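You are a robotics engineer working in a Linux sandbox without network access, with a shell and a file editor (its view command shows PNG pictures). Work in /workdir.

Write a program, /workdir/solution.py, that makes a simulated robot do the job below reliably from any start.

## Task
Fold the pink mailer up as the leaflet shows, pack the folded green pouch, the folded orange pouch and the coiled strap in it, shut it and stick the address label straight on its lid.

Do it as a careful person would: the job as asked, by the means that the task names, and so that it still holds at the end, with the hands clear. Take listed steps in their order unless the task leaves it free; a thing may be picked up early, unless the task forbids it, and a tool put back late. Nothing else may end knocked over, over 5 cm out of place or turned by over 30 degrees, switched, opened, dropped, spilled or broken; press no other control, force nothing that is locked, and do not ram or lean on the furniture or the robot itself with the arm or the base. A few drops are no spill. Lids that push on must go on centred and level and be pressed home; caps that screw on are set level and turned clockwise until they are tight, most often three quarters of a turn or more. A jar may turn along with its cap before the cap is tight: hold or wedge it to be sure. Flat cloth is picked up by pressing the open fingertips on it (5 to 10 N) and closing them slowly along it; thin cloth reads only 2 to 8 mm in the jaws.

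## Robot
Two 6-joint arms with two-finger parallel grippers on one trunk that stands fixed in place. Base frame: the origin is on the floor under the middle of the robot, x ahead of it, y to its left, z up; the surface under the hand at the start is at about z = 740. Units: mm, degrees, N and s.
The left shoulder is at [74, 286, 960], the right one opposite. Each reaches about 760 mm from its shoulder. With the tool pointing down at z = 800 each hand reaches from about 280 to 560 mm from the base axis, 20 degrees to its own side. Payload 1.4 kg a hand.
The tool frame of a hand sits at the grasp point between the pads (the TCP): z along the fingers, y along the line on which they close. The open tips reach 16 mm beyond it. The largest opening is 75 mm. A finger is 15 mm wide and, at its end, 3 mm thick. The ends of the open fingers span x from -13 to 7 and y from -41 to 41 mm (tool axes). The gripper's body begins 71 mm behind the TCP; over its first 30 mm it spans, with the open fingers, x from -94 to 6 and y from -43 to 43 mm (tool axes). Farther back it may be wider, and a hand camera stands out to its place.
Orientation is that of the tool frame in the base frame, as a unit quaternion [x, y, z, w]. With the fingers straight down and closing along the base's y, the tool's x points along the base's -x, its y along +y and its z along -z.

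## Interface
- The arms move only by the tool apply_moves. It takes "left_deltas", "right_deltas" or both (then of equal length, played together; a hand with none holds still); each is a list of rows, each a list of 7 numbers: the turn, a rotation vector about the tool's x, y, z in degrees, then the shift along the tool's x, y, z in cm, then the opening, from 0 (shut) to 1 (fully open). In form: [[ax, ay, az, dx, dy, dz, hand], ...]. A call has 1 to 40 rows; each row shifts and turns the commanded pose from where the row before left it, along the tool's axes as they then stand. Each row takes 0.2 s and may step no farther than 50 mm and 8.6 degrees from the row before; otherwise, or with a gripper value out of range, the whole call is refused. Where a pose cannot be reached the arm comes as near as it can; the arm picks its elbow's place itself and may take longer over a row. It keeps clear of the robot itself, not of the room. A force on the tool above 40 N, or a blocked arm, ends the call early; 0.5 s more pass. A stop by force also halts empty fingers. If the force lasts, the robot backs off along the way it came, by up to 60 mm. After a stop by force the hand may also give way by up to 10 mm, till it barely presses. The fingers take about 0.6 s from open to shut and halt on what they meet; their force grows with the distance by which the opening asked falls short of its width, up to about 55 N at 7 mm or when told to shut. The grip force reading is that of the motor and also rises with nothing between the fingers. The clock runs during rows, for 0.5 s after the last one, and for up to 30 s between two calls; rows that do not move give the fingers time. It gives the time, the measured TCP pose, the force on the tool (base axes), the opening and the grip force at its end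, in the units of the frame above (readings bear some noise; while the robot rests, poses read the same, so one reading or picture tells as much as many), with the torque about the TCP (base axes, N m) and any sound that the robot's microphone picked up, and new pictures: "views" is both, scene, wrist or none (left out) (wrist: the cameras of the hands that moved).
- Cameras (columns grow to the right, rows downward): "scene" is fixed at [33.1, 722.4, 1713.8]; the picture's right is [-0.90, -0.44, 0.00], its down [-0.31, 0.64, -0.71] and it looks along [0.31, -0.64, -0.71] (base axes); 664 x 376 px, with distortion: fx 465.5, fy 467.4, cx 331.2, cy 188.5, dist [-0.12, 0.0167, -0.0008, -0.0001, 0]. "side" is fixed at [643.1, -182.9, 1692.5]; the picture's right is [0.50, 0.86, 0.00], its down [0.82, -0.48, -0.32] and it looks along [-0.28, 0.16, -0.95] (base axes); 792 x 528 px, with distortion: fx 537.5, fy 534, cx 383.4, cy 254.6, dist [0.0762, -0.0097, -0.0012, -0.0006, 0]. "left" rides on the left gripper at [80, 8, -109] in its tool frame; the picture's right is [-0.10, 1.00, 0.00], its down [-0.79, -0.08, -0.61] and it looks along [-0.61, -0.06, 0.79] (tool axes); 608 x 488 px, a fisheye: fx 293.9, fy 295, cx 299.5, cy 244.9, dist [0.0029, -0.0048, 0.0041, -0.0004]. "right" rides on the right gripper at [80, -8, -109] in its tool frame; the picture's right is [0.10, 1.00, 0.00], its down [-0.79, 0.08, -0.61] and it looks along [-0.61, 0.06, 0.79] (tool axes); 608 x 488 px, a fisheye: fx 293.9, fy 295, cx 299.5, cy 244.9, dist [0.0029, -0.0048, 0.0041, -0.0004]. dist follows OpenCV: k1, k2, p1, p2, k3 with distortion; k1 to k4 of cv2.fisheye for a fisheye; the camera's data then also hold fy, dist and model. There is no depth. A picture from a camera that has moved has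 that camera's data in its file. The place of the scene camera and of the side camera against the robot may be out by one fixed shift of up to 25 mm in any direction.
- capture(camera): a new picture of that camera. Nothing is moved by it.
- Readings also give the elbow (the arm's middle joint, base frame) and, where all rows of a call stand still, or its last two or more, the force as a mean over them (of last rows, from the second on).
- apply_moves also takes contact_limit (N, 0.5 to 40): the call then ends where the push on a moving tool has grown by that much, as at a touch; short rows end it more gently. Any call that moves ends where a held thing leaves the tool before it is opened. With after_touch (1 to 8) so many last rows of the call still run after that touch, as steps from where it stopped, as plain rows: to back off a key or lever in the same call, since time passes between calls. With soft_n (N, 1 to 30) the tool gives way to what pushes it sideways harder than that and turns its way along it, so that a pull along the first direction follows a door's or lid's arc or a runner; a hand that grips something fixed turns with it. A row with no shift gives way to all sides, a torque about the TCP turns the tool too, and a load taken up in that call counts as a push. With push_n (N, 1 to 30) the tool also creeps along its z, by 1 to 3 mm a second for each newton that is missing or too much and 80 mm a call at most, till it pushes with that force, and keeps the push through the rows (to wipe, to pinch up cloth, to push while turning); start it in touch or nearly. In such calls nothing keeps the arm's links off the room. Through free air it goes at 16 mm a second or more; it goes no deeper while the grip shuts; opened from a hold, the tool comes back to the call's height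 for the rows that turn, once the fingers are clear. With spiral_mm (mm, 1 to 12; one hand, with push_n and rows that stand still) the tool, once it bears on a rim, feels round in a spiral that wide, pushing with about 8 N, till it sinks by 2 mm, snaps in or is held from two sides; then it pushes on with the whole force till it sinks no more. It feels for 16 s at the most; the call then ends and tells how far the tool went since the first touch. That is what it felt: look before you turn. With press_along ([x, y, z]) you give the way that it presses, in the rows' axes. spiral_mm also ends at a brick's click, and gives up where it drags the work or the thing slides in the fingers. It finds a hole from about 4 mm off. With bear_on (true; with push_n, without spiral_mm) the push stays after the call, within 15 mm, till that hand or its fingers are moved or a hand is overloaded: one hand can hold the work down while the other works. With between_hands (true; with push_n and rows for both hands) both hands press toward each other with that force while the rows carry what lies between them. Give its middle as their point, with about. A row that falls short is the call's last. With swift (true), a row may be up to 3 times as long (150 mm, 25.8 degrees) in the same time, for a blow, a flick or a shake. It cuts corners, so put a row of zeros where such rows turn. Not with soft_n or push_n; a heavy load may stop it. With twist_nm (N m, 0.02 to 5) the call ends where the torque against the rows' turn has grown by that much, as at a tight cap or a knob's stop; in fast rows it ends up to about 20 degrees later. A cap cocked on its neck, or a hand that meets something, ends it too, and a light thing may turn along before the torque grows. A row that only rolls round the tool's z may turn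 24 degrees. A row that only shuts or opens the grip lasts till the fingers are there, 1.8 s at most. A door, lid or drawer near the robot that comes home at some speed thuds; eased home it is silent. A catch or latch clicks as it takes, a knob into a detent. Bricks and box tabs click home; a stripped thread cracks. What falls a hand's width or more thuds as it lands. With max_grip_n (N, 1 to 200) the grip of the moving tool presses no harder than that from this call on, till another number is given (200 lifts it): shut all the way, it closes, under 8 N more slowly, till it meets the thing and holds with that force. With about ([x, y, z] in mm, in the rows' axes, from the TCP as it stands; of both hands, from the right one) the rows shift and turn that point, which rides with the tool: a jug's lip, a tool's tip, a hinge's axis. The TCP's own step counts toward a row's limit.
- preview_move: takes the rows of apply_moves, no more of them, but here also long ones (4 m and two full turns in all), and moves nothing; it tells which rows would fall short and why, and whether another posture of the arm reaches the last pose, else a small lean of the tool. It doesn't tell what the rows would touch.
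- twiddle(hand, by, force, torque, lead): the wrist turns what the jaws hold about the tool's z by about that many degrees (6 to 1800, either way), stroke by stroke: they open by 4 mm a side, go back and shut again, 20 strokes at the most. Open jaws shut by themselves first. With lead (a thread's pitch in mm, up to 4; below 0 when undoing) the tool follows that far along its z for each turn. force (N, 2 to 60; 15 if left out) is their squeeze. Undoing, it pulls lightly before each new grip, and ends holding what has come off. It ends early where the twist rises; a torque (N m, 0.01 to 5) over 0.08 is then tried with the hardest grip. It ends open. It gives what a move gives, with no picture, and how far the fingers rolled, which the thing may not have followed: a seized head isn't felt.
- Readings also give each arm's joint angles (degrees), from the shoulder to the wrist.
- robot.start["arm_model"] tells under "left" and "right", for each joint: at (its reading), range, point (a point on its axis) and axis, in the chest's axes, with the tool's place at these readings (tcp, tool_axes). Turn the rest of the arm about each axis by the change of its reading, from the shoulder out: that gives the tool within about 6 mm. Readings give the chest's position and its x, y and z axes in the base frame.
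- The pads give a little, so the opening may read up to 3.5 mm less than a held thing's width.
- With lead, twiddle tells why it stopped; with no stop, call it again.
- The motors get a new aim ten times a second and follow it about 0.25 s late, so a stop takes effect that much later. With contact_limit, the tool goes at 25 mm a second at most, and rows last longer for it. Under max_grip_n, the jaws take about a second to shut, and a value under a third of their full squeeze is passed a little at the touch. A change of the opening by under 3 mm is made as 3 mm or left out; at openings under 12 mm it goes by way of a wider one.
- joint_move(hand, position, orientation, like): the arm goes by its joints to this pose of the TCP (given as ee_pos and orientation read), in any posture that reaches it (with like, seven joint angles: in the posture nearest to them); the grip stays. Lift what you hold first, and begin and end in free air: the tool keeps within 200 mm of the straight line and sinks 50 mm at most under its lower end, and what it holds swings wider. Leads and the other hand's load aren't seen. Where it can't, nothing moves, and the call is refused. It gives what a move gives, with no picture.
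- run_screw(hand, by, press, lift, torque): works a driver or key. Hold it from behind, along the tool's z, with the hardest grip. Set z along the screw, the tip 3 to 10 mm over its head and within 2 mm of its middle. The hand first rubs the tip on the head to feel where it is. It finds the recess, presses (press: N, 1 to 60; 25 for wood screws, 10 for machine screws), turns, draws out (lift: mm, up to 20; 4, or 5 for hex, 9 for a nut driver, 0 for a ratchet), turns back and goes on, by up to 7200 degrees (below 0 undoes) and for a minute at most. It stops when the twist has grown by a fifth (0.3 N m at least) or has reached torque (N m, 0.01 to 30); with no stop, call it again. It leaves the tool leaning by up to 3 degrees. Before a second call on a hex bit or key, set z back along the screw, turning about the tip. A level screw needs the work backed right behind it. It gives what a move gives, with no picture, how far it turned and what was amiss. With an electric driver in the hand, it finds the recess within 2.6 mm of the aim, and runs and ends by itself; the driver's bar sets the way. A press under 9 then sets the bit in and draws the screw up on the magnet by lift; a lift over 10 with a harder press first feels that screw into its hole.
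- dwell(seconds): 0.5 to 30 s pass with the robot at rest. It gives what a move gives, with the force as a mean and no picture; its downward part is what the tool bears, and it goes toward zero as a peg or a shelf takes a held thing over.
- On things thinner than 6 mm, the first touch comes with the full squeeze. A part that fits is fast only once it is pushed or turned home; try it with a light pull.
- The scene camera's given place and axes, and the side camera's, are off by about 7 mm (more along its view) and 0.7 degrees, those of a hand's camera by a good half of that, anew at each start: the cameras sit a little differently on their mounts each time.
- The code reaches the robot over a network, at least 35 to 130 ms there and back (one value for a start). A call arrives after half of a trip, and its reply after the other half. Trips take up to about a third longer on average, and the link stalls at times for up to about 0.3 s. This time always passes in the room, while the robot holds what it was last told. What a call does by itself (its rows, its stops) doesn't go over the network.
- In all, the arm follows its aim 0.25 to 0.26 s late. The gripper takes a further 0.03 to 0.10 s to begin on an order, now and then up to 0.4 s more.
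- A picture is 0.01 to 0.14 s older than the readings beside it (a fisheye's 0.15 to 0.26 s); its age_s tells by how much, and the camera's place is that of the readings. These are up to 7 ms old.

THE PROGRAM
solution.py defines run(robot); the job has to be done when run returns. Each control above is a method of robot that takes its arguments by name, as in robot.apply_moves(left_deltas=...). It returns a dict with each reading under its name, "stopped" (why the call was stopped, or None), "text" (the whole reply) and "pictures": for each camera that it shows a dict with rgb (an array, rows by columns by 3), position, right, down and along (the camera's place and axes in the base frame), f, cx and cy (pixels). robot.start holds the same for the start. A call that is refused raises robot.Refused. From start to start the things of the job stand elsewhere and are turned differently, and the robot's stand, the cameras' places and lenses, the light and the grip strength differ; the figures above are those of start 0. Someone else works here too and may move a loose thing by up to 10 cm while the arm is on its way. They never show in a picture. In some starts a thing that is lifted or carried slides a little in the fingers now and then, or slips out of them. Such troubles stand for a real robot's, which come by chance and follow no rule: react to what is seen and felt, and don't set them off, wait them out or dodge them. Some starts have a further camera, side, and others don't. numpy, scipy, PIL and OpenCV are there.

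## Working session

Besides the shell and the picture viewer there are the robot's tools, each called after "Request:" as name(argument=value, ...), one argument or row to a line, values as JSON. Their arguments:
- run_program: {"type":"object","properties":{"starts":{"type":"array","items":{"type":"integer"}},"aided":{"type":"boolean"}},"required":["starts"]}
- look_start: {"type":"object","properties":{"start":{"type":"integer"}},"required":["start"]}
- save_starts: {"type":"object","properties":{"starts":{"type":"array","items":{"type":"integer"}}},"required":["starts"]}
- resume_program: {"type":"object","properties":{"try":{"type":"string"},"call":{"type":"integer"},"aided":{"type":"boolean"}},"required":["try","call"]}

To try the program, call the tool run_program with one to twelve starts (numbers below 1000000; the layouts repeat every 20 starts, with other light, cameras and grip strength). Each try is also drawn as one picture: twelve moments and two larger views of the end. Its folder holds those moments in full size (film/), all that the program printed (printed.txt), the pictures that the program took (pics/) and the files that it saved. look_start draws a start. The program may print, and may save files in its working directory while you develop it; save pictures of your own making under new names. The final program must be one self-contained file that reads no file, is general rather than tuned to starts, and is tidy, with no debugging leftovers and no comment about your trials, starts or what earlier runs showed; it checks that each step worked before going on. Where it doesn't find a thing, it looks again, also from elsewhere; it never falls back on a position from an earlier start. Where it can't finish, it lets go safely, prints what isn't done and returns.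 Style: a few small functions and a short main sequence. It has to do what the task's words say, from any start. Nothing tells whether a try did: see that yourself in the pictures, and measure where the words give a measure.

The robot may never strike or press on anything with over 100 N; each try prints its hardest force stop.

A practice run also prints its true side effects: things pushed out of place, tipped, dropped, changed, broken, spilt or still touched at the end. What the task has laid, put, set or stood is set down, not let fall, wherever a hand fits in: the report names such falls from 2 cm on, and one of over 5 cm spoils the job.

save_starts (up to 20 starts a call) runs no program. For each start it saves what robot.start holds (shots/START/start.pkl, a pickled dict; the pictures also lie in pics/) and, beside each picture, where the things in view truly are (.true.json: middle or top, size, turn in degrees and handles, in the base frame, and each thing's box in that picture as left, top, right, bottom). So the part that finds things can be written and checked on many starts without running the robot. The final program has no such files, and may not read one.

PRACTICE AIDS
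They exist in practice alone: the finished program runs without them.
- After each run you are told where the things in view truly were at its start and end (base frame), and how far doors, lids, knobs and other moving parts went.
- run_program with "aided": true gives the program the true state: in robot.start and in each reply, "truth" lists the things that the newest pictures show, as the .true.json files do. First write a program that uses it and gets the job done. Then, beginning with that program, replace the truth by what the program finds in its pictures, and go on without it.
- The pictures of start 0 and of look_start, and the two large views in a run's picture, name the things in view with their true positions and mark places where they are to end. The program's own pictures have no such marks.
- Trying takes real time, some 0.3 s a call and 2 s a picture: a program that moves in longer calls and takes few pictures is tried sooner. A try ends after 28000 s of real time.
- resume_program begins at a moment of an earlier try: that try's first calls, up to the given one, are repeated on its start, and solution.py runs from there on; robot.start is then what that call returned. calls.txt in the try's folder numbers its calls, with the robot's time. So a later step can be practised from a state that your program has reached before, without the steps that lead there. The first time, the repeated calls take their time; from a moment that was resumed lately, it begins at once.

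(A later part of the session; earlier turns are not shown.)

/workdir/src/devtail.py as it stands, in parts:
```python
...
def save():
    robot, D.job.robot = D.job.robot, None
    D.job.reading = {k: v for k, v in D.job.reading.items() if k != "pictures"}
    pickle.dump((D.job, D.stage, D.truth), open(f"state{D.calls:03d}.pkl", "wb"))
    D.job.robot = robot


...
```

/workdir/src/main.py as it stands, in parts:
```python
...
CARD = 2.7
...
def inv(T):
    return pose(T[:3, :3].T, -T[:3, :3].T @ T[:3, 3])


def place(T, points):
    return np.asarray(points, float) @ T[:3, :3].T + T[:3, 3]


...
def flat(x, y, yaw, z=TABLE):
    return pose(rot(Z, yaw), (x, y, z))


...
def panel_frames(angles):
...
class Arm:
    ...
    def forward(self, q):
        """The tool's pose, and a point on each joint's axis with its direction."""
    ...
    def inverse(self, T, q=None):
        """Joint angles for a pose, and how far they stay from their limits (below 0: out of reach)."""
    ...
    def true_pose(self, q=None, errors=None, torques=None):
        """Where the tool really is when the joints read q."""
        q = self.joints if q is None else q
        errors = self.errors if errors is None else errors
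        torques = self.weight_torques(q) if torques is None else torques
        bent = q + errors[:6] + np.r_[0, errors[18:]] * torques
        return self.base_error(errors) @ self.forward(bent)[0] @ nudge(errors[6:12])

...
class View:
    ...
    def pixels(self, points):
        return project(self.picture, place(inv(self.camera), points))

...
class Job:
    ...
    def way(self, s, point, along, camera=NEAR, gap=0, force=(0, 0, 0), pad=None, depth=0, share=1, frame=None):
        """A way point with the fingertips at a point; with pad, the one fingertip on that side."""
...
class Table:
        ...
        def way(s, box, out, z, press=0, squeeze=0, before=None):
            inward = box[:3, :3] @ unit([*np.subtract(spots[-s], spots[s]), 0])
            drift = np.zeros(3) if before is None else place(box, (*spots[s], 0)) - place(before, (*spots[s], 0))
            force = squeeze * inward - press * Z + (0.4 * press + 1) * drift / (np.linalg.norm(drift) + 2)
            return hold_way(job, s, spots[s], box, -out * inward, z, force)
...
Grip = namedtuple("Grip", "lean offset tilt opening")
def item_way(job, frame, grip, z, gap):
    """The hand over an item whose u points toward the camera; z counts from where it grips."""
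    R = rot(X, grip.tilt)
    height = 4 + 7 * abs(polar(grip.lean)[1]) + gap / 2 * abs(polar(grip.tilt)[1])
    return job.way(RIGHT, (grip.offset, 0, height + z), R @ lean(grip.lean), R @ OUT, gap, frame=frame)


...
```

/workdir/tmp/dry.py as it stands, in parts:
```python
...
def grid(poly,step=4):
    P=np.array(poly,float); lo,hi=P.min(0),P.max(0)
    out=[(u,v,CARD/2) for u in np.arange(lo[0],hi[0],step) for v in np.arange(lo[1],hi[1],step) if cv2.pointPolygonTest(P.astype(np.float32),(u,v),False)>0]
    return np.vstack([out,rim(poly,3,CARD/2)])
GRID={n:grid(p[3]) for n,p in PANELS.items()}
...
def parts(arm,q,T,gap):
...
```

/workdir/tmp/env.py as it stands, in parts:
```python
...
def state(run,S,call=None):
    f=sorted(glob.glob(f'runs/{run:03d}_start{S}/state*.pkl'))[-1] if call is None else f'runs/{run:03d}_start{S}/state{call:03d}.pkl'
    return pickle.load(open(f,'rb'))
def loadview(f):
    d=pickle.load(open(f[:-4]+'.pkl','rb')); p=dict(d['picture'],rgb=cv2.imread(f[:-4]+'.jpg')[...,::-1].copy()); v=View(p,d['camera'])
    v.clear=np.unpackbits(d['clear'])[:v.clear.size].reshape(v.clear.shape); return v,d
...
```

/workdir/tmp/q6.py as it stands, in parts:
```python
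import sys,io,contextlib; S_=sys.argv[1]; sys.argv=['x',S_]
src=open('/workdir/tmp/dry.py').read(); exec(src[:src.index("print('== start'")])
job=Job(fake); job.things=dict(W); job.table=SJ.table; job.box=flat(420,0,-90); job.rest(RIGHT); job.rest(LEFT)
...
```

```bash
cd /workdir; cat tmp/ov.py; ls runs/080_start4/*.jpg | tr '\n' ' ' | sed 's/runs.080_start4.//g'; cat src/b_vision.py
```

```text
# ov.py run start call... : overlay of the refitted outline with true angles
exec(open('/workdir/tmp/env.py').read())
def tname(n):
    n = n.replace('pink mailer ', ''); s = 1 if n.startswith('right ') else -1 if n.startswith('left ') else 0
    if s:
        n = n.split(' ', 1)[1]
        return ({'outer wall': 'outer', 'wall top': 'top', 'inner wall': 'inner', 'lid wing': 'wing'}.get(n, n), s)
    return {'front wall': 'front', 'back wall': 'back', 'tuck flap': 'tuck'}.get(n, n)
def tang(d): return {**FLAT,**{tname(n):t['now'] for n,t in d['truth'].items() if 'now' in t and tname(n) in FLAT}}
if __name__=='__main__':
    run,S=sys.argv[1:3]; ims=[]
    for c in sys.argv[3:]:
        f=glob.glob(f'runs/{run}_start{S}/v{int(c):03d}_*.jpg')[0]; v,d=loadview(f); A=tang(d)
        box,_=search_mailer(v,d['box'],A,{},((8,2),(3,1)))
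        cam,box,A2,n,share=fit_outline(v,box,A,[],(1.0,.25),20.,(10,6,4,3))
        print(c,n,round(share,2),xyy(box)); ims.append(overlay(v,box,A2,cam))
    cv2.imwrite('tmp/o.png',np.vstack([np.hstack(ims[i:i+2]) for i in range(0,len(ims),2)]))
v305_left.jpg v336_left.jpg v350_right.jpg v377_right.jpg v380_right.jpg v392_right.jpg v395_right.jpg v399_right.jpg v411_right.jpg v414_right.jpg v418_right.jpg v430_right.jpg v433_right.jpg v447_left.jpg v461_left.jpg v475_right.jpg v491_right.jpg v505_right.jpg v521_right.jpg v523_scene.jpg v523_side.jpg 
# ---------------------------------------------------------------- seeing

def project(picture, points):
    """Pixels of points given in the camera's frame."""
    x, y, z = np.moveaxis(points, -1, 0)
    k = picture["dist"]
    if picture.get("model") == "fisheye":
        r = np.hypot(x, y) + 1e-9
        t = np.arctan2(r, z)
        t2 = np.minimum(t * t, 2.2)
        scale = t * (1 + t2 * (k[0] + t2 * (k[1] + t2 * (k[2] + t2 * k[3])))) / r
        u, v = x * scale, y * scale
    else:
        a, b = x / np.maximum(z, 1), y / np.maximum(z, 1)
        r2 = np.minimum(a * a + b * b, 2)
        scale = 1 + r2 * (k[0] + r2 * (k[1] + r2 * k[4]))
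        u = a * scale + 2 * k[2] * a * b + k[3] * (r2 + 2 * a * a)
        v = b * scale + k[2] * (r2 + 2 * b * b) + 2 * k[3] * a * b
    return np.stack([picture["f"] * u + picture["cx"], picture["fy"] * v + picture["cy"]], -1)


def sample(image, pixels):
    return cv2.remap(image, np.float32(pixels[..., 0]), np.float32(pixels[..., 1]), cv2.INTER_LINEAR)


class View:
    """A picture, its camera's pose, and the pixels that the arms leave clear."""

    def __init__(self, picture, camera, solids=()):
        self.picture, self.camera = picture, camera
        hidden = np.zeros(picture["rgb"].shape[:2], np.uint8)
        for solid in solids:
            a, b = np.triu_indices(len(solid), 1)
            points = place(inv(camera), np.linspace(solid[a], solid[b], 5).reshape(-1, 3))
            points = points[points[:, 2] > 0.1 * np.linalg.norm(points, axis=1)]
            if len(points) > 2:
                cv2.fillConvexPoly(hidden, cv2.convexHull(np.int32(project(picture, points))), 1)
        if picture.get("model") == "fisheye":
            rows, columns = np.indices(hidden.shape)
            hidden[np.hypot(columns - picture["cx"], rows - picture["cy"]) > 1.07 * picture["f"]] = 1
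        self.clear = 1 - cv2.dilate(hidden, np.ones((9, 9)))

    def pixels(self, points):
        return project(self.picture, place(inv(self.camera), points))

    def smooth(self):
        return cv2.GaussianBlur(np.float32(self.picture["rgb"]), (0, 0), 0.8)

    def magenta(self):
        """About linear in how much of a pixel the card covers, also where it is over-exposed."""
        rgb = self.smooth()
        return rgb @ np.float32([1, -2, 1]) + np.maximum(rgb[..., 1] - 170, 0)

    def colours(self):
        """Red against green, blue against green and brightness, all as logarithms."""
        red, green, blue = cv2.split(np.log(self.smooth() + 8))
        return red - green, blue - green, green

    def evidence(self, kind):
        """From -1 to 1 for each pixel, how much it looks like this kind of thing; 0 where it is hidden."""
        return np.clip(kind(*self.colours()), -1, 1) * self.clear

    def plan(self, image, plane, radius, step):
        """The image as it falls on a plane, as a square map with u along its columns."""
        ticks = np.arange(-radius, radius + 0.1, step)
        u, v = np.meshgrid(ticks, ticks)
        return sample(np.float32(image), self.pixels(place(plane, np.dstack([u, v, 0 * u]))))

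    def silhouette(self, box, angles, shrink=1):
        mask = np.zeros(self.clear[::shrink, ::shrink].shape, np.uint8)
        rims = panel_rims(angles)
        pixels = np.int32(self.pixels(place(box, np.vstack(rims))) * (16 / shrink))
        for outline in np.split(pixels, np.cumsum([len(r) for r in rims[:-1]])):
            cv2.fillPoly(mask, [outline], 1, shift=4)
        return mask


def pink(red, blue, light):
    """Pink card; where it is over-exposed it fades to white, which counts a little."""
    least = np.clip(0.17 - 0.3 * (light - 4.9), 0.05, 0.17)
    white = np.minimum((light - 5.27) / 0.05, (red + blue + 0.04) / 0.03)
    return np.maximum(np.minimum(red + blue - least, red - 0.75 * least) / 0.07, np.minimum(white, 0.35))


def paper(red, blue, light):
    return np.minimum((light - 4.75) / 0.25, (0.17 - red - blue) / 0.07)


def cream(red, blue, light):
    return np.minimum((light - 4.8) / 0.3, (-0.08 - blue) / 0.08)


def wood(red, blue, light):
    """The table top: the warmest colour that fills much of the picture."""
    warm = red - blue
    usual = np.percentile(warm[(light > 3.4) & (warm > 0.25)], 85)
    return np.minimum(warm - max(0.76 * usual, 0.42), 0.15 - red - blue) / 0.04


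def green(red, blue, light):
    return np.minimum(-0.1 - red, 0.3 - blue) / 0.12


def orange(red, blue, light):
    return (red - blue - 0.95) / 0.3


def navy(red, blue, light):
    return (blue - 0.25) / 0.1


def slate(red, blue, light):
    return np.minimum(0.08 - red, 4.75 - light) / 0.1


# A thing's look: its patches as colour and polygons, their height, and the turns that differ.
Look = namedtuple("Look", "patches height turns")
ENDS = rectangle(-48, -12, -23, 23), rectangle(12, 48, -23, 23)
BAND = rectangle(-11, 11, -24, 24)
LOOKS = {
    "mailer": Look([(pink, [panel[3] for panel in PANELS.values()])], CARD, 360),
    "green pouch": Look([(green, ENDS[:1]), (cream, [BAND]), (green, ENDS[1:])], 14, 180),
    "orange pouch": Look([(orange, ENDS[:1]), (cream, [BAND]), (pink, ENDS[1:])], 14, 360),
    "strap": Look([(navy, [[20 * polar(a) for a in range(0, 360, 20)]])], 12, 1),
    "label": Look([(paper, [rectangle(-30, 30, -40, 40)]), (slate, [rectangle(-58, 58, 42, 100)])], 75, 360),
}


def find(name, views, plane, radius, step, turns=None, patches=None):
    """The best place for a thing on a plane: a score up to 1 and its pose."""
    patches = LOOKS[name].patches[:patches]
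    level = plane @ pose(p=(0, 0, LOOKS[name].height))
    size = int(max(np.linalg.norm(o, axis=1).max() for _, outlines in patches for o in outlines) / step) + 6
    reach = (int(radius / step) + size) * step
    seen = np.maximum(sum(view.plan(view.clear, level, reach, step) for view in views), 1)
    maps = {kind: sum(view.plan(view.evidence(kind), level, reach, step) for view in views) / seen for kind in dict(patches)}
    found = []
    for turn in np.arange(0, LOOKS[name].turns, 6) if turns is None else turns:
        scores = 0
        for kind, outlines in patches:
            inside = np.zeros((2 * size + 1,) * 2, np.uint8)
            for outline in outlines:
                cv2.fillPoly(inside, [np.int32((np.array(outline) @ rot(Z, turn)[:2, :2].T / step + size) * 16)], 1, shift=4)
            around = cv2.dilate(inside, cv2.getStructuringElement(cv2.MORPH_ELLIPSE, (9, 9))) - inside
            template = np.float32(inside / inside.sum() - around / around.sum()) / (2 * len(patches))
            scores = scores + cv2.matchTemplate(maps[kind], template, cv2.TM_CCORR)
        _, score, _, spot = cv2.minMaxLoc(scores)
        found.append((score, *(np.array(spot) - int(radius / step)) * step, turn))
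    score, u, v, turn = max(found)
    return score, plane @ flat(u, v, turn, 0)


def find_exactly(name, views, plane, radius):
    score, rough = find(name, views, plane, radius, 3 if radius < 200 else 4)
    turns = np.arange(-7, 7.1, 1) if LOOKS[name].turns > 1 else [0]
    return score, find(name, views, rough, 8, 1, turns, 1 if name == "label" else None)[1]


def find_edges(view, magenta, pixels, normals, radius):
    """Along each normal, how far out the pink ends, and whether it clearly does."""
    reach = np.arange(-radius - 3, radius + 3.1, 0.5)
    lines = pixels[:, None] + reach[:, None] * normals[:, None]
    profile = sample(magenta[1], lines)
    seen = sample(np.float32(view.clear), lines) > 0.99
    drop = cv2.GaussianBlur(profile[:, :-6] - profile[:, 6:], (5, 1), 1) * seen[:, :-6] * seen[:, 6:]
    best = np.argmax(drop * (1 - 0.5 * (reach[3:-3] / (radius + 2)) ** 2), 1)
    offset = reach[3:-3][best]
    level = sample(magenta[0], pixels[:, None] + (offset[:, None] + np.arange(-3, 3.1, 0.5))[..., None] * normals[:, None])
    high, low = level[:, :2].mean(1, keepdims=True), level[:, -2:].mean(1, keepdims=True)
    offset = offset + (np.clip((level - low) / np.maximum(high - low, 1e-3), 0, 1).sum(1) - 6.5) / 2
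    return offset, drop[np.arange(len(best)), best] > 0.7


def outline_points(view, box, angles):
    """The rim points that lie on the mailer's visible outline, with their outward normals in the picture."""
    frames, rims = panel_frames(angles), panel_rims(angles)
    points = place(box, np.vstack(rims))
    ahead = place(box, np.vstack([np.roll(r, -1, 0) for r in rims]))
    faces = np.vstack([np.tile((box @ frames[name])[:3, 2], (len(RIMS[name]), 1)) for name in PANELS])
    pixels = view.pixels(points)
    along = view.pixels(ahead) - pixels
    normals = along[:, ::-1] * (1, -1) / (np.linalg.norm(along, axis=1, keepdims=True) + 1e-9)
    shape = np.float32(view.silhouette(box, angles))
    out, within = (sample(shape, pixels[:, None] + sign * np.array([[3.0], [6.0]]) * normals[:, None]).max(1) for sign in (1, -1))
    normals[within < out] *= -1
    bulge = np.abs(((view.pixels(points + faces * CARD / 2) - pixels) * normals).sum(1))
    clear = sample(np.float32(view.clear), pixels[:, None] + np.array([[-4.0], [4.0]]) * normals[:, None]).min(1) > 0.99
    chosen = np.flatnonzero((np.minimum(out, within) < 0.01) & clear & (np.linalg.norm(along, axis=1) > 1))
    return chosen, pixels[chosen], normals[chosen], bulge[chosen]


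def fit_outline(view, box, angles, loose, camera_sigma, box_sigma, radii):
    """Fit camera, mailer and loose creases to the pink outline; also tell how many of its points agree."""
    magenta = view.magenta(), np.clip(pink(*view.colours()), -1, 1)
    sigma = np.r_[np.repeat(camera_sigma, 3), box_sigma, box_sigma, box_sigma / 2, [5.0] * len(loose)]
    x = prior = np.zeros(len(sigma))
    camera, agree, total = view.camera, 0, 1

    def state(x):
        return camera @ nudge(x), box @ flat(*x[6:9], 0), {**angles, **{n: angles[n] + d for n, d in zip(loose, x[9:])}}

    for radius in radii:
        view.camera, *now = state(x)
        chosen, pixels, normals, bulge = outline_points(view, *now)
        if len(chosen) < 20:
            break
        offset, sharp = find_edges(view, magenta, pixels, normals, radius)
        target = (pixels * normals).sum(1) + offset - bulge

        def errors(x):
            eye, frame, folds = state(x)
            seen = project(view.picture, place(inv(eye) @ frame, np.vstack(panel_rims(folds))[chosen]))
            return ((seen * normals).sum(1) - target)[sharp] / 1.5

        x, left = regress(errors, x, prior, sigma, max(radius / 8, 0.7))
        agree, total = (np.abs(left) < 1.3).sum(), 0.4 * len(chosen) + 0.6 * sharp.sum()
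    view.camera = camera
    return (*state(x), agree, agree / total)


def search_mailer(view, box, angles, unsure, steps):
    """Move the mailer and its unsure creases till its silhouette covers the pink best."""
    evidence = np.ascontiguousarray(view.evidence(pink)[::2, ::2])

    def cover(frame, folds):
        return float((evidence * view.silhouette(frame, folds, 2)).sum())

    def swing(folds):
        for name, (low, high) in unsure.items():
            trials = [{**folds, name: a} for a in (folds[name], *np.arange(low, high + 1, 5.0))]
            folds = max(trials, key=lambda f: cover(box, f) - 0.5 * abs(f[name] - angles[name]))
        return folds

    folds = swing(angles)
    for step, count in steps:
        shifts = np.arange(-count, count + 1) * step
        trials = [box @ flat(u, v, turn, 0) for u in shifts for v in shifts for turn in (0, -step / 2, step / 2)]
        box = max(trials, key=lambda frame: cover(frame, folds))
    return box, swing(folds)


def finger_edges():
    """Points on the edges of the open fingertips, each with a second point on the edge and one inside."""
    edges = []
    for a, b, inside in (((7, 40.3, 15), (7, 44.1, -7), (7, 37.5, 0)), ((7, 38.1, 16), (7, 39.7, 16), (7, 38.5, 0)),
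                         ((6, 37.5, 16), (-5, 37.5, 16), (7, 40.5, 0))):
        edges += [np.array([p, p + 0.01 * np.subtract(b, a), inside]) * (1, s, 1) for p in np.linspace(a, b, 8) for s in (1, -1)]
    return np.array(edges)


def find_mount(arm, views):
    """The hand camera's pose on the tool, from where the open fingers stand out against the pink card."""
    magenta, edges = np.mean([view.magenta() for view in views], 0), finger_edges()

    def seen(shift):
        point, ahead, inside = np.moveaxis(project(views[0].picture, place(inv(arm.mount), edges - shift)), 1, 0)
        normals = (ahead - point)[:, ::-1] * (1, -1) / np.linalg.norm(ahead - point, axis=1, keepdims=True)
        return point, normals * np.sign(((point - inside) * normals).sum(1, keepdims=True))

    def profile(shift, reach):
        point, normals = seen(shift)
        return sample(magenta, point[:, None] + np.array(reach)[:, None] * normals[:, None])

    ticks = np.arange(-12, 12.1, 2)
    shift = max(np.array(block(ticks, ticks, ticks[::2])), key=lambda s: np.diff(profile(s, (-1.5, 1.5))).mean())
    for _ in range(5):
        point, normals = seen(shift)
        level = profile(shift, np.arange(-2.5, 2.6, 0.5))
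        low, high = level[:, :2].mean(1, keepdims=True), level[:, -2:].mean(1, keepdims=True)
        offset = (5.5 - np.clip((level - low) / np.maximum(high - low, 1e-3), 0, 1).sum(1)) / 2
        shift = regress(lambda s: ((seen(s)[0] - point) * normals).sum(1) - offset, shift, 0, np.full(3, 6.0), 1.5)[0]
    return pose(p=shift) @ arm.mount
```

```bash
cd /workdir; ls runs/080_start4/film; cat tmp/env.py; cat dev/box.py | head -70; python3 -c "
from PIL import Image
import glob
fs=sorted(glob.glob('runs/080_start4/film/*'))
im=Image.open(fs[5]); print(im.size)
w,h=im.size
im.crop((int(w*.4),0,int(w*.85),int(h*.75))).resize((int(w*.45*2.5),int(h*.75*2.5)),Image.LANCZOS).save('tmp/o.png')"
```

```text
00_494s.png
01_522s.png
02_552s.png
03_616s.png
04_648s.png
05_684s.png
06_721s.png
07_761s.png
08_803s.png
09_893s.png
10_921s.png
11_923s.png
import sys,os,pickle,glob,json,types,time
sys.path.insert(0,'/workdir/tmp'); from mont import mont
os.chdir('/workdir'); _src=''.join(open(f).read() for f in sorted(glob.glob('src/[a-f]_*.py')))
exec(compile(_src,'main','exec'))
np.set_printoptions(precision=1,suppress=True,linewidth=200)
_m=sys.modules['sol']=types.ModuleType('sol'); _m.__dict__.update(globals())
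def xyy(T): return f"({T[0,3]:.0f},{T[1,3]:.0f},{yaw_of(T):.0f})"
def state(run,S,call=None):
    f=sorted(glob.glob(f'runs/{run:03d}_start{S}/state*.pkl'))[-1] if call is None else f'runs/{run:03d}_start{S}/state{call:03d}.pkl'
    return pickle.load(open(f,'rb'))
def loadview(f):
    d=pickle.load(open(f[:-4]+'.pkl','rb')); p=dict(d['picture'],rgb=cv2.imread(f[:-4]+'.jpg')[...,::-1].copy()); v=View(p,d['camera'])
    v.clear=np.unpackbits(d['clear'])[:v.clear.size].reshape(v.clear.shape); return v,d
def overlay(v,box,ang,cam=None):
    im=v.picture['rgb'][...,::-1].copy(); im[v.clear==0]=im[v.clear==0]//4*3; c0=v.camera
    if cam is not None: v.camera=cam
    ch,px,n,b=outline_points(v,box,ang); v.camera=c0
    for p in px+n*b[:,None]: cv2.circle(im,tuple(np.int32(p*16)),20,(0,255,0),-1,cv2.LINE_AA,4)
    return im
def surveyed(run,S):
    fs=sorted(glob.glob(f'runs/{run:03d}_start{S}/state*.pkl')); job=pickle.load(open(fs[2],'rb'))[0]; n=int(fs[2][-7:-4])
    V=[loadview(f)[0] for f in sorted(glob.glob(f'runs/{run:03d}_start{S}/v*.jpg')) if 41<int(f.split('/v')[-1][:3])<=n]
    job.table=Table(V+[v for v,_ in job.views],job.box,job.things); return job
from lib import *
from scipy.spatial import ConvexHull
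MID=1.35
def rect(u0,u1,v0,v1): return [(u0,v0),(u1,v0),(u1,v1),(u0,v1)]
def sym(h): return h+[(-u,v) for u,v in h[::-1]]
PAN={'base':(None,None,None,rect(-95.7,95.7,-56.6,56.6)),
 'front':('base',(0,-56.6),-X,sym([(0,-106.5),(7,-109.5),(10,-116.6),(93.5,-116.6),(93.5,-56.6)])),
 'back':('base',(0,56.6),X,rect(-93.5,93.5,56.6,117.3)),
 'lid':('back',(0,117.3),X,rect(-85,85,117.3,227.1)),
 'tuck':('lid',(0,227.1),X,sym([(80,227.1),(80,260),(78,269),(74,275.5),(68,279.5),(60,281)]))}
for s,n in((1,'R'),(-1,'L')):
    m=lambda P,k=1:[(s*u,k*v) for u,v in P]
    ear=[(92.4,59.5),(140,59.5),(144,63.5),(144,99.5),(120,113),(92.4,115)]
    PAN.update({n+'out':('base',(s*95.7,0),-s*Y,m(rect(95.7,156.8,-57.6,57.6))),n+'top':(n+'out',(s*156.8,0),-s*Y,m(rect(156.8,163.6,-53,53))),
      n+'inn':(n+'top',(s*163.6,0),-s*Y,m([(163.6,-53),(222,-50.3),(222,50.3),(163.6,53)])),
      n+'fear':('front',(s*92.4,0),-s*Y,m(ear,-1)),n+'bear':('back',(s*92.4,0),-s*Y,m(ear)),
      n+'wing':('lid',(s*85,0),-s*Y,m([(85,121),(97.5,123.5),(109,131),(120,142.5),(135.7,165),(135.7,202),(85,220)]))})
def frames(a):
    F={}
    for n,(p,o,ax,_) in PAN.items(): F[n]=np.eye(4) if p is None else F[p]@turn_about([*o,MID],ax,a.get(n,0))
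    return F
def grid(poly,step=2.5):
    P=np.array(poly,float); out=[]
    for a,b in zip(P,np.roll(P,-1,0)): out+=list(np.linspace(a,b,int(np.linalg.norm(b-a)/step)+2))
    lo,hi=P.min(0),P.max(0)
    out+=[(u,v) for u in np.arange(lo[0],hi[0],step) for v in np.arange(lo[1],hi[1],step) if cv2.pointPolygonTest(P.astype(np.float32),(u,v),False)>0]
    return np.c_[out,np.full(len(out),MID)]
GRID={n:grid(p[3]) for n,p in PAN.items()}
def cyl(a,b,r,n=10):
    a,b=np.array(a,float),np.array(b,float); d=unit(b-a); e=unit(np.cross(d,[.3,.5,.8])); f=np.cross(d,e)
    return [p+r*(np.cos(t)*e+np.sin(t)*f) for p in(a,b) for t in np.arange(n)*2*np.pi/n]
def boxp(x,y,z): return [(a,b,c) for a in x for b in y for c in z]
def hand_parts(gap):
    g=gap/2; H={}
    for s in(1,-1):
        H[f'tip{s:+d}']=boxp((-6,7),(s*g,s*(g+2.8)),(16,))+boxp((-33,7),(s*g,s*(g+7)),(-9,))
        H[f'fin{s:+d}']=boxp((-33,7),(s*g,s*(g+7)),(-9,))+boxp((-94,7),(s*g,s*(g+27)),(-50,-62))
    H['body']=boxp((-94,7),(-48,48),(-65,-101)); H['neck']=cyl((-44,0,-100),(-44,0,-166),32)
    H['cam']=boxp((62,105),(-25,25),(-100,-135)); H['stalk']=boxp((0,70),(-15,15),(-112,-130))
    return {k:np.array(v,float) for k,v in H.items()}
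def arm_parts(arm,q,T,gap):
    H={k:tf(T,v) for k,v in hand_parts(gap).items()}
    F,_,P,A=arm.fk(q,True); E=T@inv(F); P=tf(E,P); A=A@E[:3,:3].T; o=tf(T,[-44,0,-166])
    H['wrist']=np.array(cyl(o-40*A[4],o+75*A[4],30)); H['fore']=np.array(cyl(P[3],P[2],36))
    return H
def gaps(H,a,skip=()):
    """H: hulls in the mailer frame -> {(part,panel):clearance}"""
    F=frames(a); out={}
    for k,V in H.items():
        eq=ConvexHull(V).equations; out[k,'table']=V[:,2].min(); lo,hi=V.min(0)-15,V.max(0)+15
        for n,G in GRID.items():
            if n in skip: continue
            P=tf(F[n],G); P=P[((P>lo)&(P<hi)).all(1)]
            if len(P): out[k,n]=(P@eq[:,:3].T+eq[:,3]).max(1).min()-MID
    return out
def draw(Hs,a,views=((0,0),(90,0),(0,90)),W=420,R=210,ctr=(30,20,80)):
    F=frames(a); ims=[]
    for az,el in views:
        im=np.full((W,W,3),255,np.uint8); V=rot(X,-(90-el))@rot(Z,-az)
        px=lambda P:(((np.asarray(P)-ctr)@V.T)[:,:2]*[1,-1]*W/2/R*16+W*8).astype(np.int32)
        for H,col in zip(Hs,((170,170,170),(230,190,140))):
            for k,P in H.items(): cv2.polylines(im,[cv2.convexHull(px(P))],True,(0,0,0) if k[:3] in('tip','fin') else col,1,cv2.LINE_AA,4)
        for n,p in PAN.items(): cv2.polylines(im,[px(tf(F[n],np.c_[p[3],np.full(len(p[3]),MID)]))],True,(180,0,220),1,cv2.LINE_AA,4)
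        ims.append(im)
    return np.hstack(ims)
def hull_gap(A,B):
    """lower bound of the distance between two convex point sets (Gilbert)"""
    D=(A[:,None]-B[None]).reshape(-1,3); x=D[np.argmin((D**2).sum(1))]; best=-99
    for _ in range(40):
        n=np.linalg.norm(x)
(640, 400)
```

View /workdir/tmp/o.png

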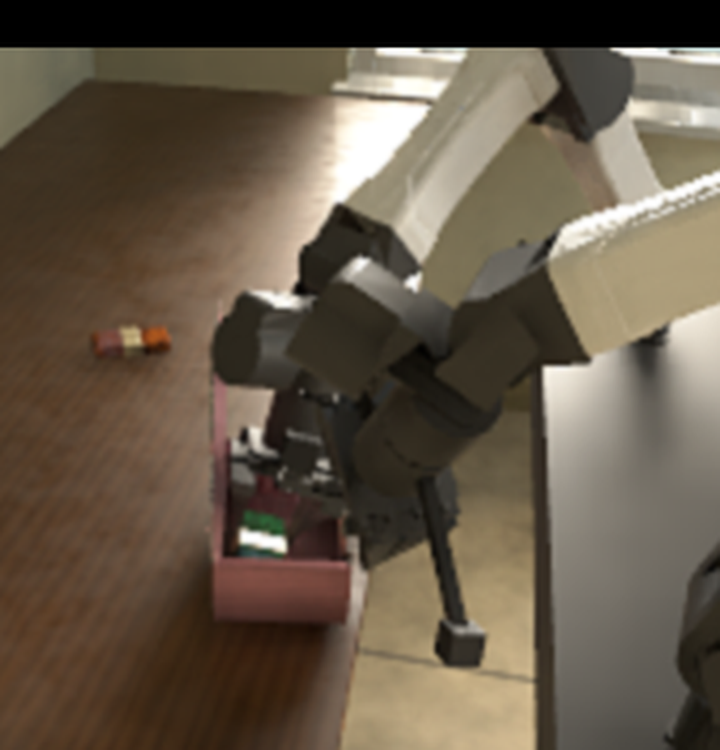

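```bash
cd /workdir; cat tmp/dr.sh; wc tmp/dry.py; grep -n "def \|hits" tmp/dry.py | head -40; sed -n '/def parts/,/^def [a-oq-z]/p' tmp/dry.py | head -40
```

```text
#!/bin/bash
# dr.sh S... : dry runs, two at a time, condensed
cd /workdir; (cd src; cat a_base.py b_vision.py c_job.py d_place.py e_fold.py f_close.py > main.py)
echo "$@" | tr ' ' '\n' | xargs -P2 -I{} sh -c "timeout 500 python tmp/dry.py {} $OPT > tmp/dry_{}.txt 2>&1"
for S in "$@"; do echo "== $S"; grep -v '^== ' tmp/dry_$S.txt | grep -Ev '^    [^ ]+ n=[0-9]+ [lr]:bar=(2[0-9]|[34][0-9]),[0-9]+$' | cut -c1-150 | head -${N:-30}; done
 164  689 9894 tmp/dry.py
1:# dry run of src/main.py with stubbed vision: python tmp/dry.py START [hits]
7:S=int(sys.argv[1]); HITS='hits' in sys.argv; VERB='v' in sys.argv
15:def where():
18:def stack(): return [f.name for f in traceback.extract_stack()]
21:    def __init__(s):
23:    def reply(s,**k):
28:    def apply_moves(s,**k):
40:    def capture(s,camera): s.t+=.1; return s.reply(pictures={camera:st['pictures'][camera]})
41:    def joint_move(s,**k): return s.reply()
42:def grid(poly,step=4):
47:def cyl(a,b,r,n=10):
50:def parts(arm,q,T,gap):
61:def hull_gap(A,B):
70:def near(A,B,lim=20):
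77:def joints_for(arm,way,q):
80:def move(job,routes,*a,**k):
82:    def note(key,v,lim,*more):
113:def look(job,s,unsure=None):
120:def gap(job,s):
130:def tp(arm,q=None,*a):
133:def find(name,views,plane,radius,*a):
139:def calibrate(job):
146:def Table(views,box,things):
154:    def mk(f,name):
155:        def g(job,*a,**k):
def parts(arm,q,T,gap):
    g=gap/2; H={}
    for s in(1,-1):
        H[f'tip{s:+d}']=block((-6,7),(s*g,s*(g+2.8)),(16,))+block((-33,7),(s*g,s*(g+7)),(-9,))
        H[f'fin{s:+d}']=block((-33,7),(s*g,s*(g+7)),(-9,))+block((-94,7),(s*g,s*(g+27)),(-50,-62))
    H['body']=block((-94,7),(-48,48),(-65,-101)); H['neck']=cyl((-44,0,-100),(-44,0,-166),32)
    H['cam']=block((62,105),(-25,25),(-100,-135)); H['stalk']=block((0,70),(-15,15),(-112,-130))
    H={k:place(T,v) for k,v in H.items()}
    F,P,A=arm.forward(q); E=T@inv(F); P=place(E,P); A=A@E[:3,:3].T; o=place(T,[-44,0,-166])
    H['wrist']=np.array(cyl(o-40*A[4],o+75*A[4],30)); H['fore']=np.array(cyl(P[3],P[2],36))
    return H
def hull_gap(A,B):
```

```bash
cd /workdir; sed -n 42,46p tmp/dry.py; sed -n 61,112p tmp/dry.py
```

```text
def grid(poly,step=4):
    P=np.array(poly,float); lo,hi=P.min(0),P.max(0)
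    out=[(u,v,CARD/2) for u in np.arange(lo[0],hi[0],step) for v in np.arange(lo[1],hi[1],step) if cv2.pointPolygonTest(P.astype(np.float32),(u,v),False)>0]
    return np.vstack([out,rim(poly,3,CARD/2)])
GRID={n:grid(p[3]) for n,p in PANELS.items()}
def hull_gap(A,B):
    D=(A[:,None]-B[None]).reshape(-1,3); x=D[np.argmin((D**2).sum(1))]; best=-99
    for _ in range(40):
        n=np.linalg.norm(x)
        if n<.05: break
        d=D@x/n; s=D[d.argmin()]; best=max(best,d.min())
        if n-best<.5: break
        e=s-x; x=x+e*np.clip(-x@e/(e@e),0,1)
    return max(best,-1)
def near(A,B,lim=20):
    best=(99,'')
    for k1,V1 in A.items():
        for k2,V2 in B.items():
            if (V1.min(0)-V2.max(0)).max()<lim and (V2.min(0)-V1.max(0)).max()<lim: best=min(best,(round(hull_gap(V1,V2)),k1+'|'+k2))
    return best
REC=[]; jf=Arm.joints_for
def joints_for(arm,way,q):
    out=jf(arm,way,q); REC.append((arm.side,way,out)); return out
Arm.joints_for=joints_for; mv=Job.move
def move(job,routes,*a,**k):
    REC.clear(); now={s:(arm.goal,arm.joints) for s,arm in job.arms.items()}; mv(job,routes,*a,**k); bad={}; n=len(routes); N=len(REC)//n
    def note(key,v,lim,*more):
        if v<lim: bad[key]=min(bad.get(key,(999,)),(round(v),*more))
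    for i in range(N):
        for s,way,q in REC[i*n:i*n+n]:
            arm=job.arms[s]; now[s]=(way,q); m=np.minimum(q-arm.limits[:,0],arm.limits[:,1]-q)
            note(arm.name[0]+':ik',m.min(),4,f'j{m.argmin()}',i)
            if apart(arm.forward(q)[0],way.pose)[0]>25 and not way.load.any(): note(arm.name[0]+':far',-1,0,i)
        if i%2 and i<N-1: continue
        H={s:parts(job.arms[s],q,w.pose,w.gap) for s,(w,q) in now.items()}
        for s in routes:
            h='lr'[s>0]; V=np.vstack(list(H[s].values())); note(h+':bar',np.hypot(np.maximum(V[:,0]-110,0),np.maximum(np.abs(V[:,2]-890)-30,0)).min(),45,i); note(h+':pole',np.hypot(V[:,0],V[:,1]).min(),120,i)
            for p in('body','cam','wrist','fore'): note(h+':table',H[s][p][:,2].min()-740,10 if VERB else 3,p,i)
            v,key=near(H[s],{'feeder':place(W['label'],block((-60,60),(-16,102),(0,75)))}); note(h+':feeder',v,8,key,i)
            if job.table is not None and job.table.obstacles is not None:
                O=job.table.obstacles[:-len(job.table.feeder)]
                O=O[np.linalg.norm(O[:,None]-job.table.feeder[None],axis=2).min(1)>90]
                if len(O): low=V[V[:,2]<900]; low=low-X*(low[:,2:]-740)*.3; len(low) and note(h+':leaflet',np.linalg.norm(low[:,None,:2]-O[None,::3,:2],axis=2).min(),12,i)
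            if HITS and job.box is not None:
                F=panel_frames(job.angles)
                for p,V in H[s].items():
                    if p[:3]=='tip' and 'travel' not in stack(): continue
                    V=place(inv(job.box),V); lo,hi=V.min(0)-12,V.max(0)+12; eq=None
                    for name,G in GRID.items():
                        P=place(F[name],G); P=P[((P>lo)&(P<hi)).all(1)]
                        if len(P):
                            eq=ConvexHull(V).equations if eq is None else eq
                            note(h+':'+(name if isinstance(name,str) else 'LR'[name[1]>0]+name[0]),(P@eq[:,:3].T+eq[:,3]).max(1).min()-1.35,(1 if p[:3] in('fin',) and 'travel' not in stack() else 7),p,i)
        v,key=near(H[1],H[-1]); note('ARMS',v,14 if VERB else 4,key,i)
    if bad and 'wait' not in stack(): print('   ',where(),f'n={N}',' '.join(f"{k}={','.join(map(str,v))}" for k,v in bad.items()))
Job.move=move
EXPECT={'prop_side':lambda j,s:{('outer',s):45,('top',s):5,('inner',s):12},'curl_side':lambda j,s:{('inner',s):10},'lift_back':lambda j,s:{'back':35},'lift_front':lambda j,s:{'front':42},'shove':lambda j,s:{'back':82},'crease_tuck':lambda j,s:{'tuck':58},'bend_tuck':lambda j,s:{'tuck':82},'fold_ears':lambda j,s:{'back':80,'front':78}}
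```

```bash
cd /workdir; cat > tmp/clr.py <<'E'
# clearance helper: exec after env.py.  clr(job,s,way,angles) -> {(part,panel):mm}
from scipy.spatial import ConvexHull
_L=open('/workdir/tmp/dry.py').read(); exec(_L[_L.index('def grid('):_L.index('REC=[]')])
def clr(job,s,way,angles=None,lim=25):
    arm=job.arms[s]; q,m=arm.inverse(way.pose); F=panel_frames(angles or job.angles); out={}
    for p,V in parts(arm,q,way.pose,way.gap).items():
        V=place(inv(job.box),V); lo,hi=V.min(0)-lim,V.max(0)+lim; eq=None
        for name,G in GRID.items():
            P=place(F[name],G); P=P[((P>lo)&(P<hi)).all(1)]
            if len(P):
                eq=ConvexHull(V).equations if eq is None else eq
                d=(P@eq[:,:3].T+eq[:,3]).max(1).min()-1.35
                if d<lim: out[p,name if isinstance(name,str) else 'LR'[name[1]>0]+name[0]]=round(d)
    return out,round(m)
def worst(c,n=4,skip=()): return ' '.join(f"{p}|{k}={d}" for (p,k),d in sorted(c.items(),key=lambda x:x[1]) if k not in skip)[:n*18]
E
cat > tmp/q1.py <<'E'
exec(open('/workdir/tmp/env.py').read()); exec(open('/workdir/tmp/clr.py').read())
job=state(80,4,377)[0]; job.angles.update(back=90,front=90,lid=0)
for box in ((385,17,-82),(400,0,-90),(400,-120,-90)):
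  job.box=flat(*box); print(box)
  for name,u,v,ln,tilt,turn in [('green pouch',-25,3,14,8,0),('green pouch',-25,3,22,8,0),('green pouch',-25,-4,22,12,0),('green pouch',-25,0,32,10,0),('green pouch',-25,0,40,10,0),('strap',48,3,14,8,0),('strap',48,0,22,10,0),('strap',40,-20,14,0,-90),('strap',40,-10,25,0,-90),('strap',40,-10,32,0,-90)]:
    spot=job.box@flat(u,v,turn,CARD); g=Grip(ln,10 if name!='strap' else 0,tilt,75); C={}
    for z in (1,20,45,70):
        c,m=clr(job,1,item_way(job,spot,g,z,56 if name!='strap' else 50))
        for k,d in c.items(): C[k]=min(C.get(k,99),d)
    print(' ',name[:5],u,v,ln,tilt,turn,'ik',m,worst(C,5,('base',)))
E
python3 tmp/q1.py
```

```text
(385, 17, -82)
  green -25 3 14 8 0 ik 46 fin+1|front=1 fin-1|lid=6 fin-1|Lwing=9 fin-1|tuck=9 fin-1|back=12 body|lid=13 tip+1|front
  green -25 3 22 8 0 ik 55 fin+1|front=-2 fin-1|lid=6 fin-1|tuck=9 fin-1|back=10 fin-1|Lwing=11 tip+1|front=13 body|f
  green -25 -4 22 12 0 ik 61 fin+1|front=-7 tip+1|front=6 body|front=12 fin-1|lid=16 fin-1|back=20 cam|Router=21 fin-1|
  green -25 0 32 10 0 ik 64 fin+1|front=-7 body|front=7 fin-1|lid=9 tip+1|front=10 cam|Router=11 cam|Rtop=11 fin-1|bac
  green -25 0 40 10 0 ik 59 fin+1|front=-8 body|front=2 cam|Router=7 cam|Rtop=7 fin-1|lid=8 fin-1|back=9 cam|Rfront ea
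  strap 48 3 14 8 0 ik 51 fin+1|front=2 fin-1|lid=9 fin-1|Rwing=11 fin-1|tuck=12 body|lid=13 body|Rwing=13 fin-1|bac
  strap 48 0 22 10 0 ik 59 fin+1|front=-4 fin+1|Rtop=8 fin+1|Rinner=8 body|Rtop=11 tip+1|front=12 fin-1|Rtop=12 fin-1
  strap 40 -20 14 0 -90 ik 47 fin+1|lid=0 fin-1|lid=0 fin-1|Rtop=0 fin-1|Rinner=0 fin-1|Rwing=0 fin+1|tuck=2 fin-1|tuck=
  strap 40 -10 25 0 -90 ik 61 fin-1|Rtop=-2 fin-1|Rinner=-2 fin-1|Rfront ear=3 fin-1|Router=4 fin+1|lid=7 fin-1|lid=7 fi
  strap 40 -10 32 0 -90 ik 63 fin-1|Rtop=-3 fin-1|Rinner=-3 fin-1|Rfront ear=1 fin-1|Router=2 fin+1|front=5 fin-1|front=
(400, 0, -90)
  green -25 3 14 8 0 ik 47 fin+1|front=1 fin-1|lid=6 fin-1|Lwing=9 fin-1|tuck=9 fin-1|back=12 body|lid=13 tip+1|front
  green -25 3 22 8 0 ik 56 fin+1|front=-2 fin-1|lid=6 fin-1|tuck=9 fin-1|back=10 fin-1|Lwing=11 tip+1|front=13 body|f
  green -25 -4 22 12 0 ik 62 fin+1|front=-7 tip+1|front=6 body|front=12 fin-1|lid=16 fin-1|back=20 cam|Router=21 fin-1|
  green -25 0 32 10 0 ik 69 fin+1|front=-7 body|front=7 fin-1|lid=9 tip+1|front=10 cam|Router=11 cam|Rtop=11 fin-1|bac
  green -25 0 40 10 0 ik 62 fin+1|front=-8 body|front=2 cam|Router=7 cam|Rtop=7 fin-1|lid=8 fin-1|back=9 cam|Rfront ea
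  strap 48 3 14 8 0 ik 52 fin+1|front=2 fin-1|lid=9 fin-1|Rwing=11 fin-1|tuck=12 body|lid=13 body|Rwing=13 fin-1|bac
  strap 48 0 22 10 0 ik 62 fin+1|front=-4 fin+1|Rtop=8 fin+1|Rinner=8 body|Rtop=11 tip+1|front=12 fin-1|Rtop=12 fin-1
  strap 40 -20 14 0 -90 ik 46 fin+1|lid=0 fin-1|lid=0 fin-1|Rtop=0 fin-1|Rinner=0 fin-1|Rwing=0 fin+1|tuck=2 fin-1|tuck=
  strap 40 -10 25 0 -90 ik 59 fin-1|Rtop=-2 fin-1|Rinner=-2 fin-1|Rfront ear=3 fin-1|Router=4 fin+1|lid=7 fin-1|lid=7 fi
  strap 40 -10 32 0 -90 ik 64 fin-1|Rtop=-3 fin-1|Rinner=-3 fin-1|Rfront ear=1 fin-1|Router=2 fin+1|front=5 fin-1|front=
(400, -120, -90)
  green -25 3 14 8 0 ik 54 fin+1|front=1 fin-1|lid=6 fin-1|Lwing=9 fin-1|tuck=9 fin-1|back=12 body|lid=13 tip+1|front
  green -25 3 22 8 0 ik 57 fin+1|front=-2 fin-1|lid=6 fin-1|tuck=9 fin-1|back=10 fin-1|Lwing=11 tip+1|front=13 body|f
  green -25 -4 22 12 0 ik 57 fin+1|front=-7 tip+1|front=6 body|front=12 fin-1|lid=16 fin-1|back=20 cam|Router=21 fin-1|
  green -25 0 32 10 0 ik 54 fin+1|front=-7 body|front=7 fin-1|lid=9 tip+1|front=10 cam|Router=11 cam|Rtop=11 fin-1|bac
  green -25 0 40 10 0 ik 51 fin+1|front=-8 body|front=2 cam|Router=7 cam|Rtop=7 fin-1|lid=8 fin-1|back=9 cam|Rfront ea
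  strap 48 3 14 8 0 ik 51 fin+1|front=2 fin-1|lid=9 fin-1|Rwing=11 fin-1|tuck=12 body|lid=13 body|Rwing=13 fin-1|bac
  strap 48 0 22 10 0 ik 47 fin+1|front=-4 fin+1|Rtop=8 fin+1|Rinner=8 body|Rtop=11 tip+1|front=12 fin-1|Rtop=12 fin-1
  strap 40 -20 14 0 -90 ik 55 fin+1|lid=0 fin-1|lid=0 fin-1|Rtop=0 fin-1|Rinner=0 fin-1|Rwing=0 fin+1|tuck=2 fin-1|tuck=
  strap 40 -10 25 0 -90 ik 52 fin-1|Rtop=-2 fin-1|Rinner=-2 fin-1|Rfront ear=3 fin-1|Router=4 fin+1|lid=7 fin-1|lid=7 fi
  strap 40 -10 32 0 -90 ik 44 fin-1|Rtop=-3 fin-1|Rinner=-3 fin-1|Rfront ear=1 fin-1|Router=2 fin+1|front=5 fin-1|front=
```

```bash
cd /workdir; cat > tmp/q2.py <<'E'
exec(open('/workdir/tmp/env.py').read()); exec(open('/workdir/tmp/clr.py').read())
job=state(80,4,525)[0]; ims=[]
for cam in ('scene','side'):
    v,d=loadview(f'runs/080_start4/v523_{cam}.jpg'); im=cv2.resize(v.picture['rgb'][...,::-1],None,fx=3,fy=3,interpolation=cv2.INTER_CUBIC); im=np.uint8(255*(im/255.)**.6); P=[]
    for s,arm in job.arms.items():
        H=parts(arm,arm.joints,arm.true_pose(),0)
        F,Pt,A=arm.forward(arm.joints); print(s,'tool-frame joint points',place(inv(F),Pt[3:]),A[3:]@F[:3,:3],arm.joints)
        for k,V in H.items():
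            p=v.pixels(V)*3+1; P.append(p); cv2.polylines(im,[cv2.convexHull(np.int32(p))],True,(0,255,0) if k=='wrist' else (255,255,0),1,cv2.LINE_AA)
    c=np.vstack([p for i,p in enumerate(P) if i%10!=9]).mean(0).astype(int); x,y=max(c[0]-400,0),max(c[1]-400,0); o=np.zeros((800,800,3),np.uint8); t=im[y:y+800,x:x+800]; o[:t.shape[0],:t.shape[1]]=t; ims.append(o)
cv2.imwrite('tmp/o.png',np.hstack(ims))
E
python3 tmp/q2.py
```

```text
1 tool-frame joint points [[ -65.4   22.3 -233.7]
 [ -72.4  -27.4 -166.3]
 [ -44.     0.1 -131.1]] [[-0.6  0.7  0.4]
 [ 0.7  0.7 -0. ]
 [ 0.  -0.   1. ]] [ 19.3  -9.5 135.8  24.8  65.5 -44. ]
-1 tool-frame joint points [[ -68.1  -25.8 -231.4]
 [ -72.4   27.1 -166.5]
 [ -43.8   -0.  -131.2]] [[ 0.6  0.6 -0.5]
 [-0.7  0.7 -0. ]
 [ 0.   0.  -1. ]] [ 10.5  -9.9 137.1  31.8  61.3 -43.5]
1 tool-frame joint points [[ -65.4   22.3 -233.7]
 [ -72.4  -27.4 -166.3]
 [ -44.     0.1 -131.1]] [[-0.6  0.7  0.4]
 [ 0.7  0.7 -0. ]
 [ 0.  -0.   1. ]] [ 19.3  -9.5 135.8  24.8  65.5 -44. ]
-1 tool-frame joint points [[ -68.1  -25.8 -231.4]
 [ -72.4   27.1 -166.5]
 [ -43.8   -0.  -131.2]] [[ 0.6  0.6 -0.5]
 [-0.7  0.7 -0. ]
 [ 0.   0.  -1. ]] [ 10.5  -9.9 137.1  31.8  61.3 -43.5]
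```

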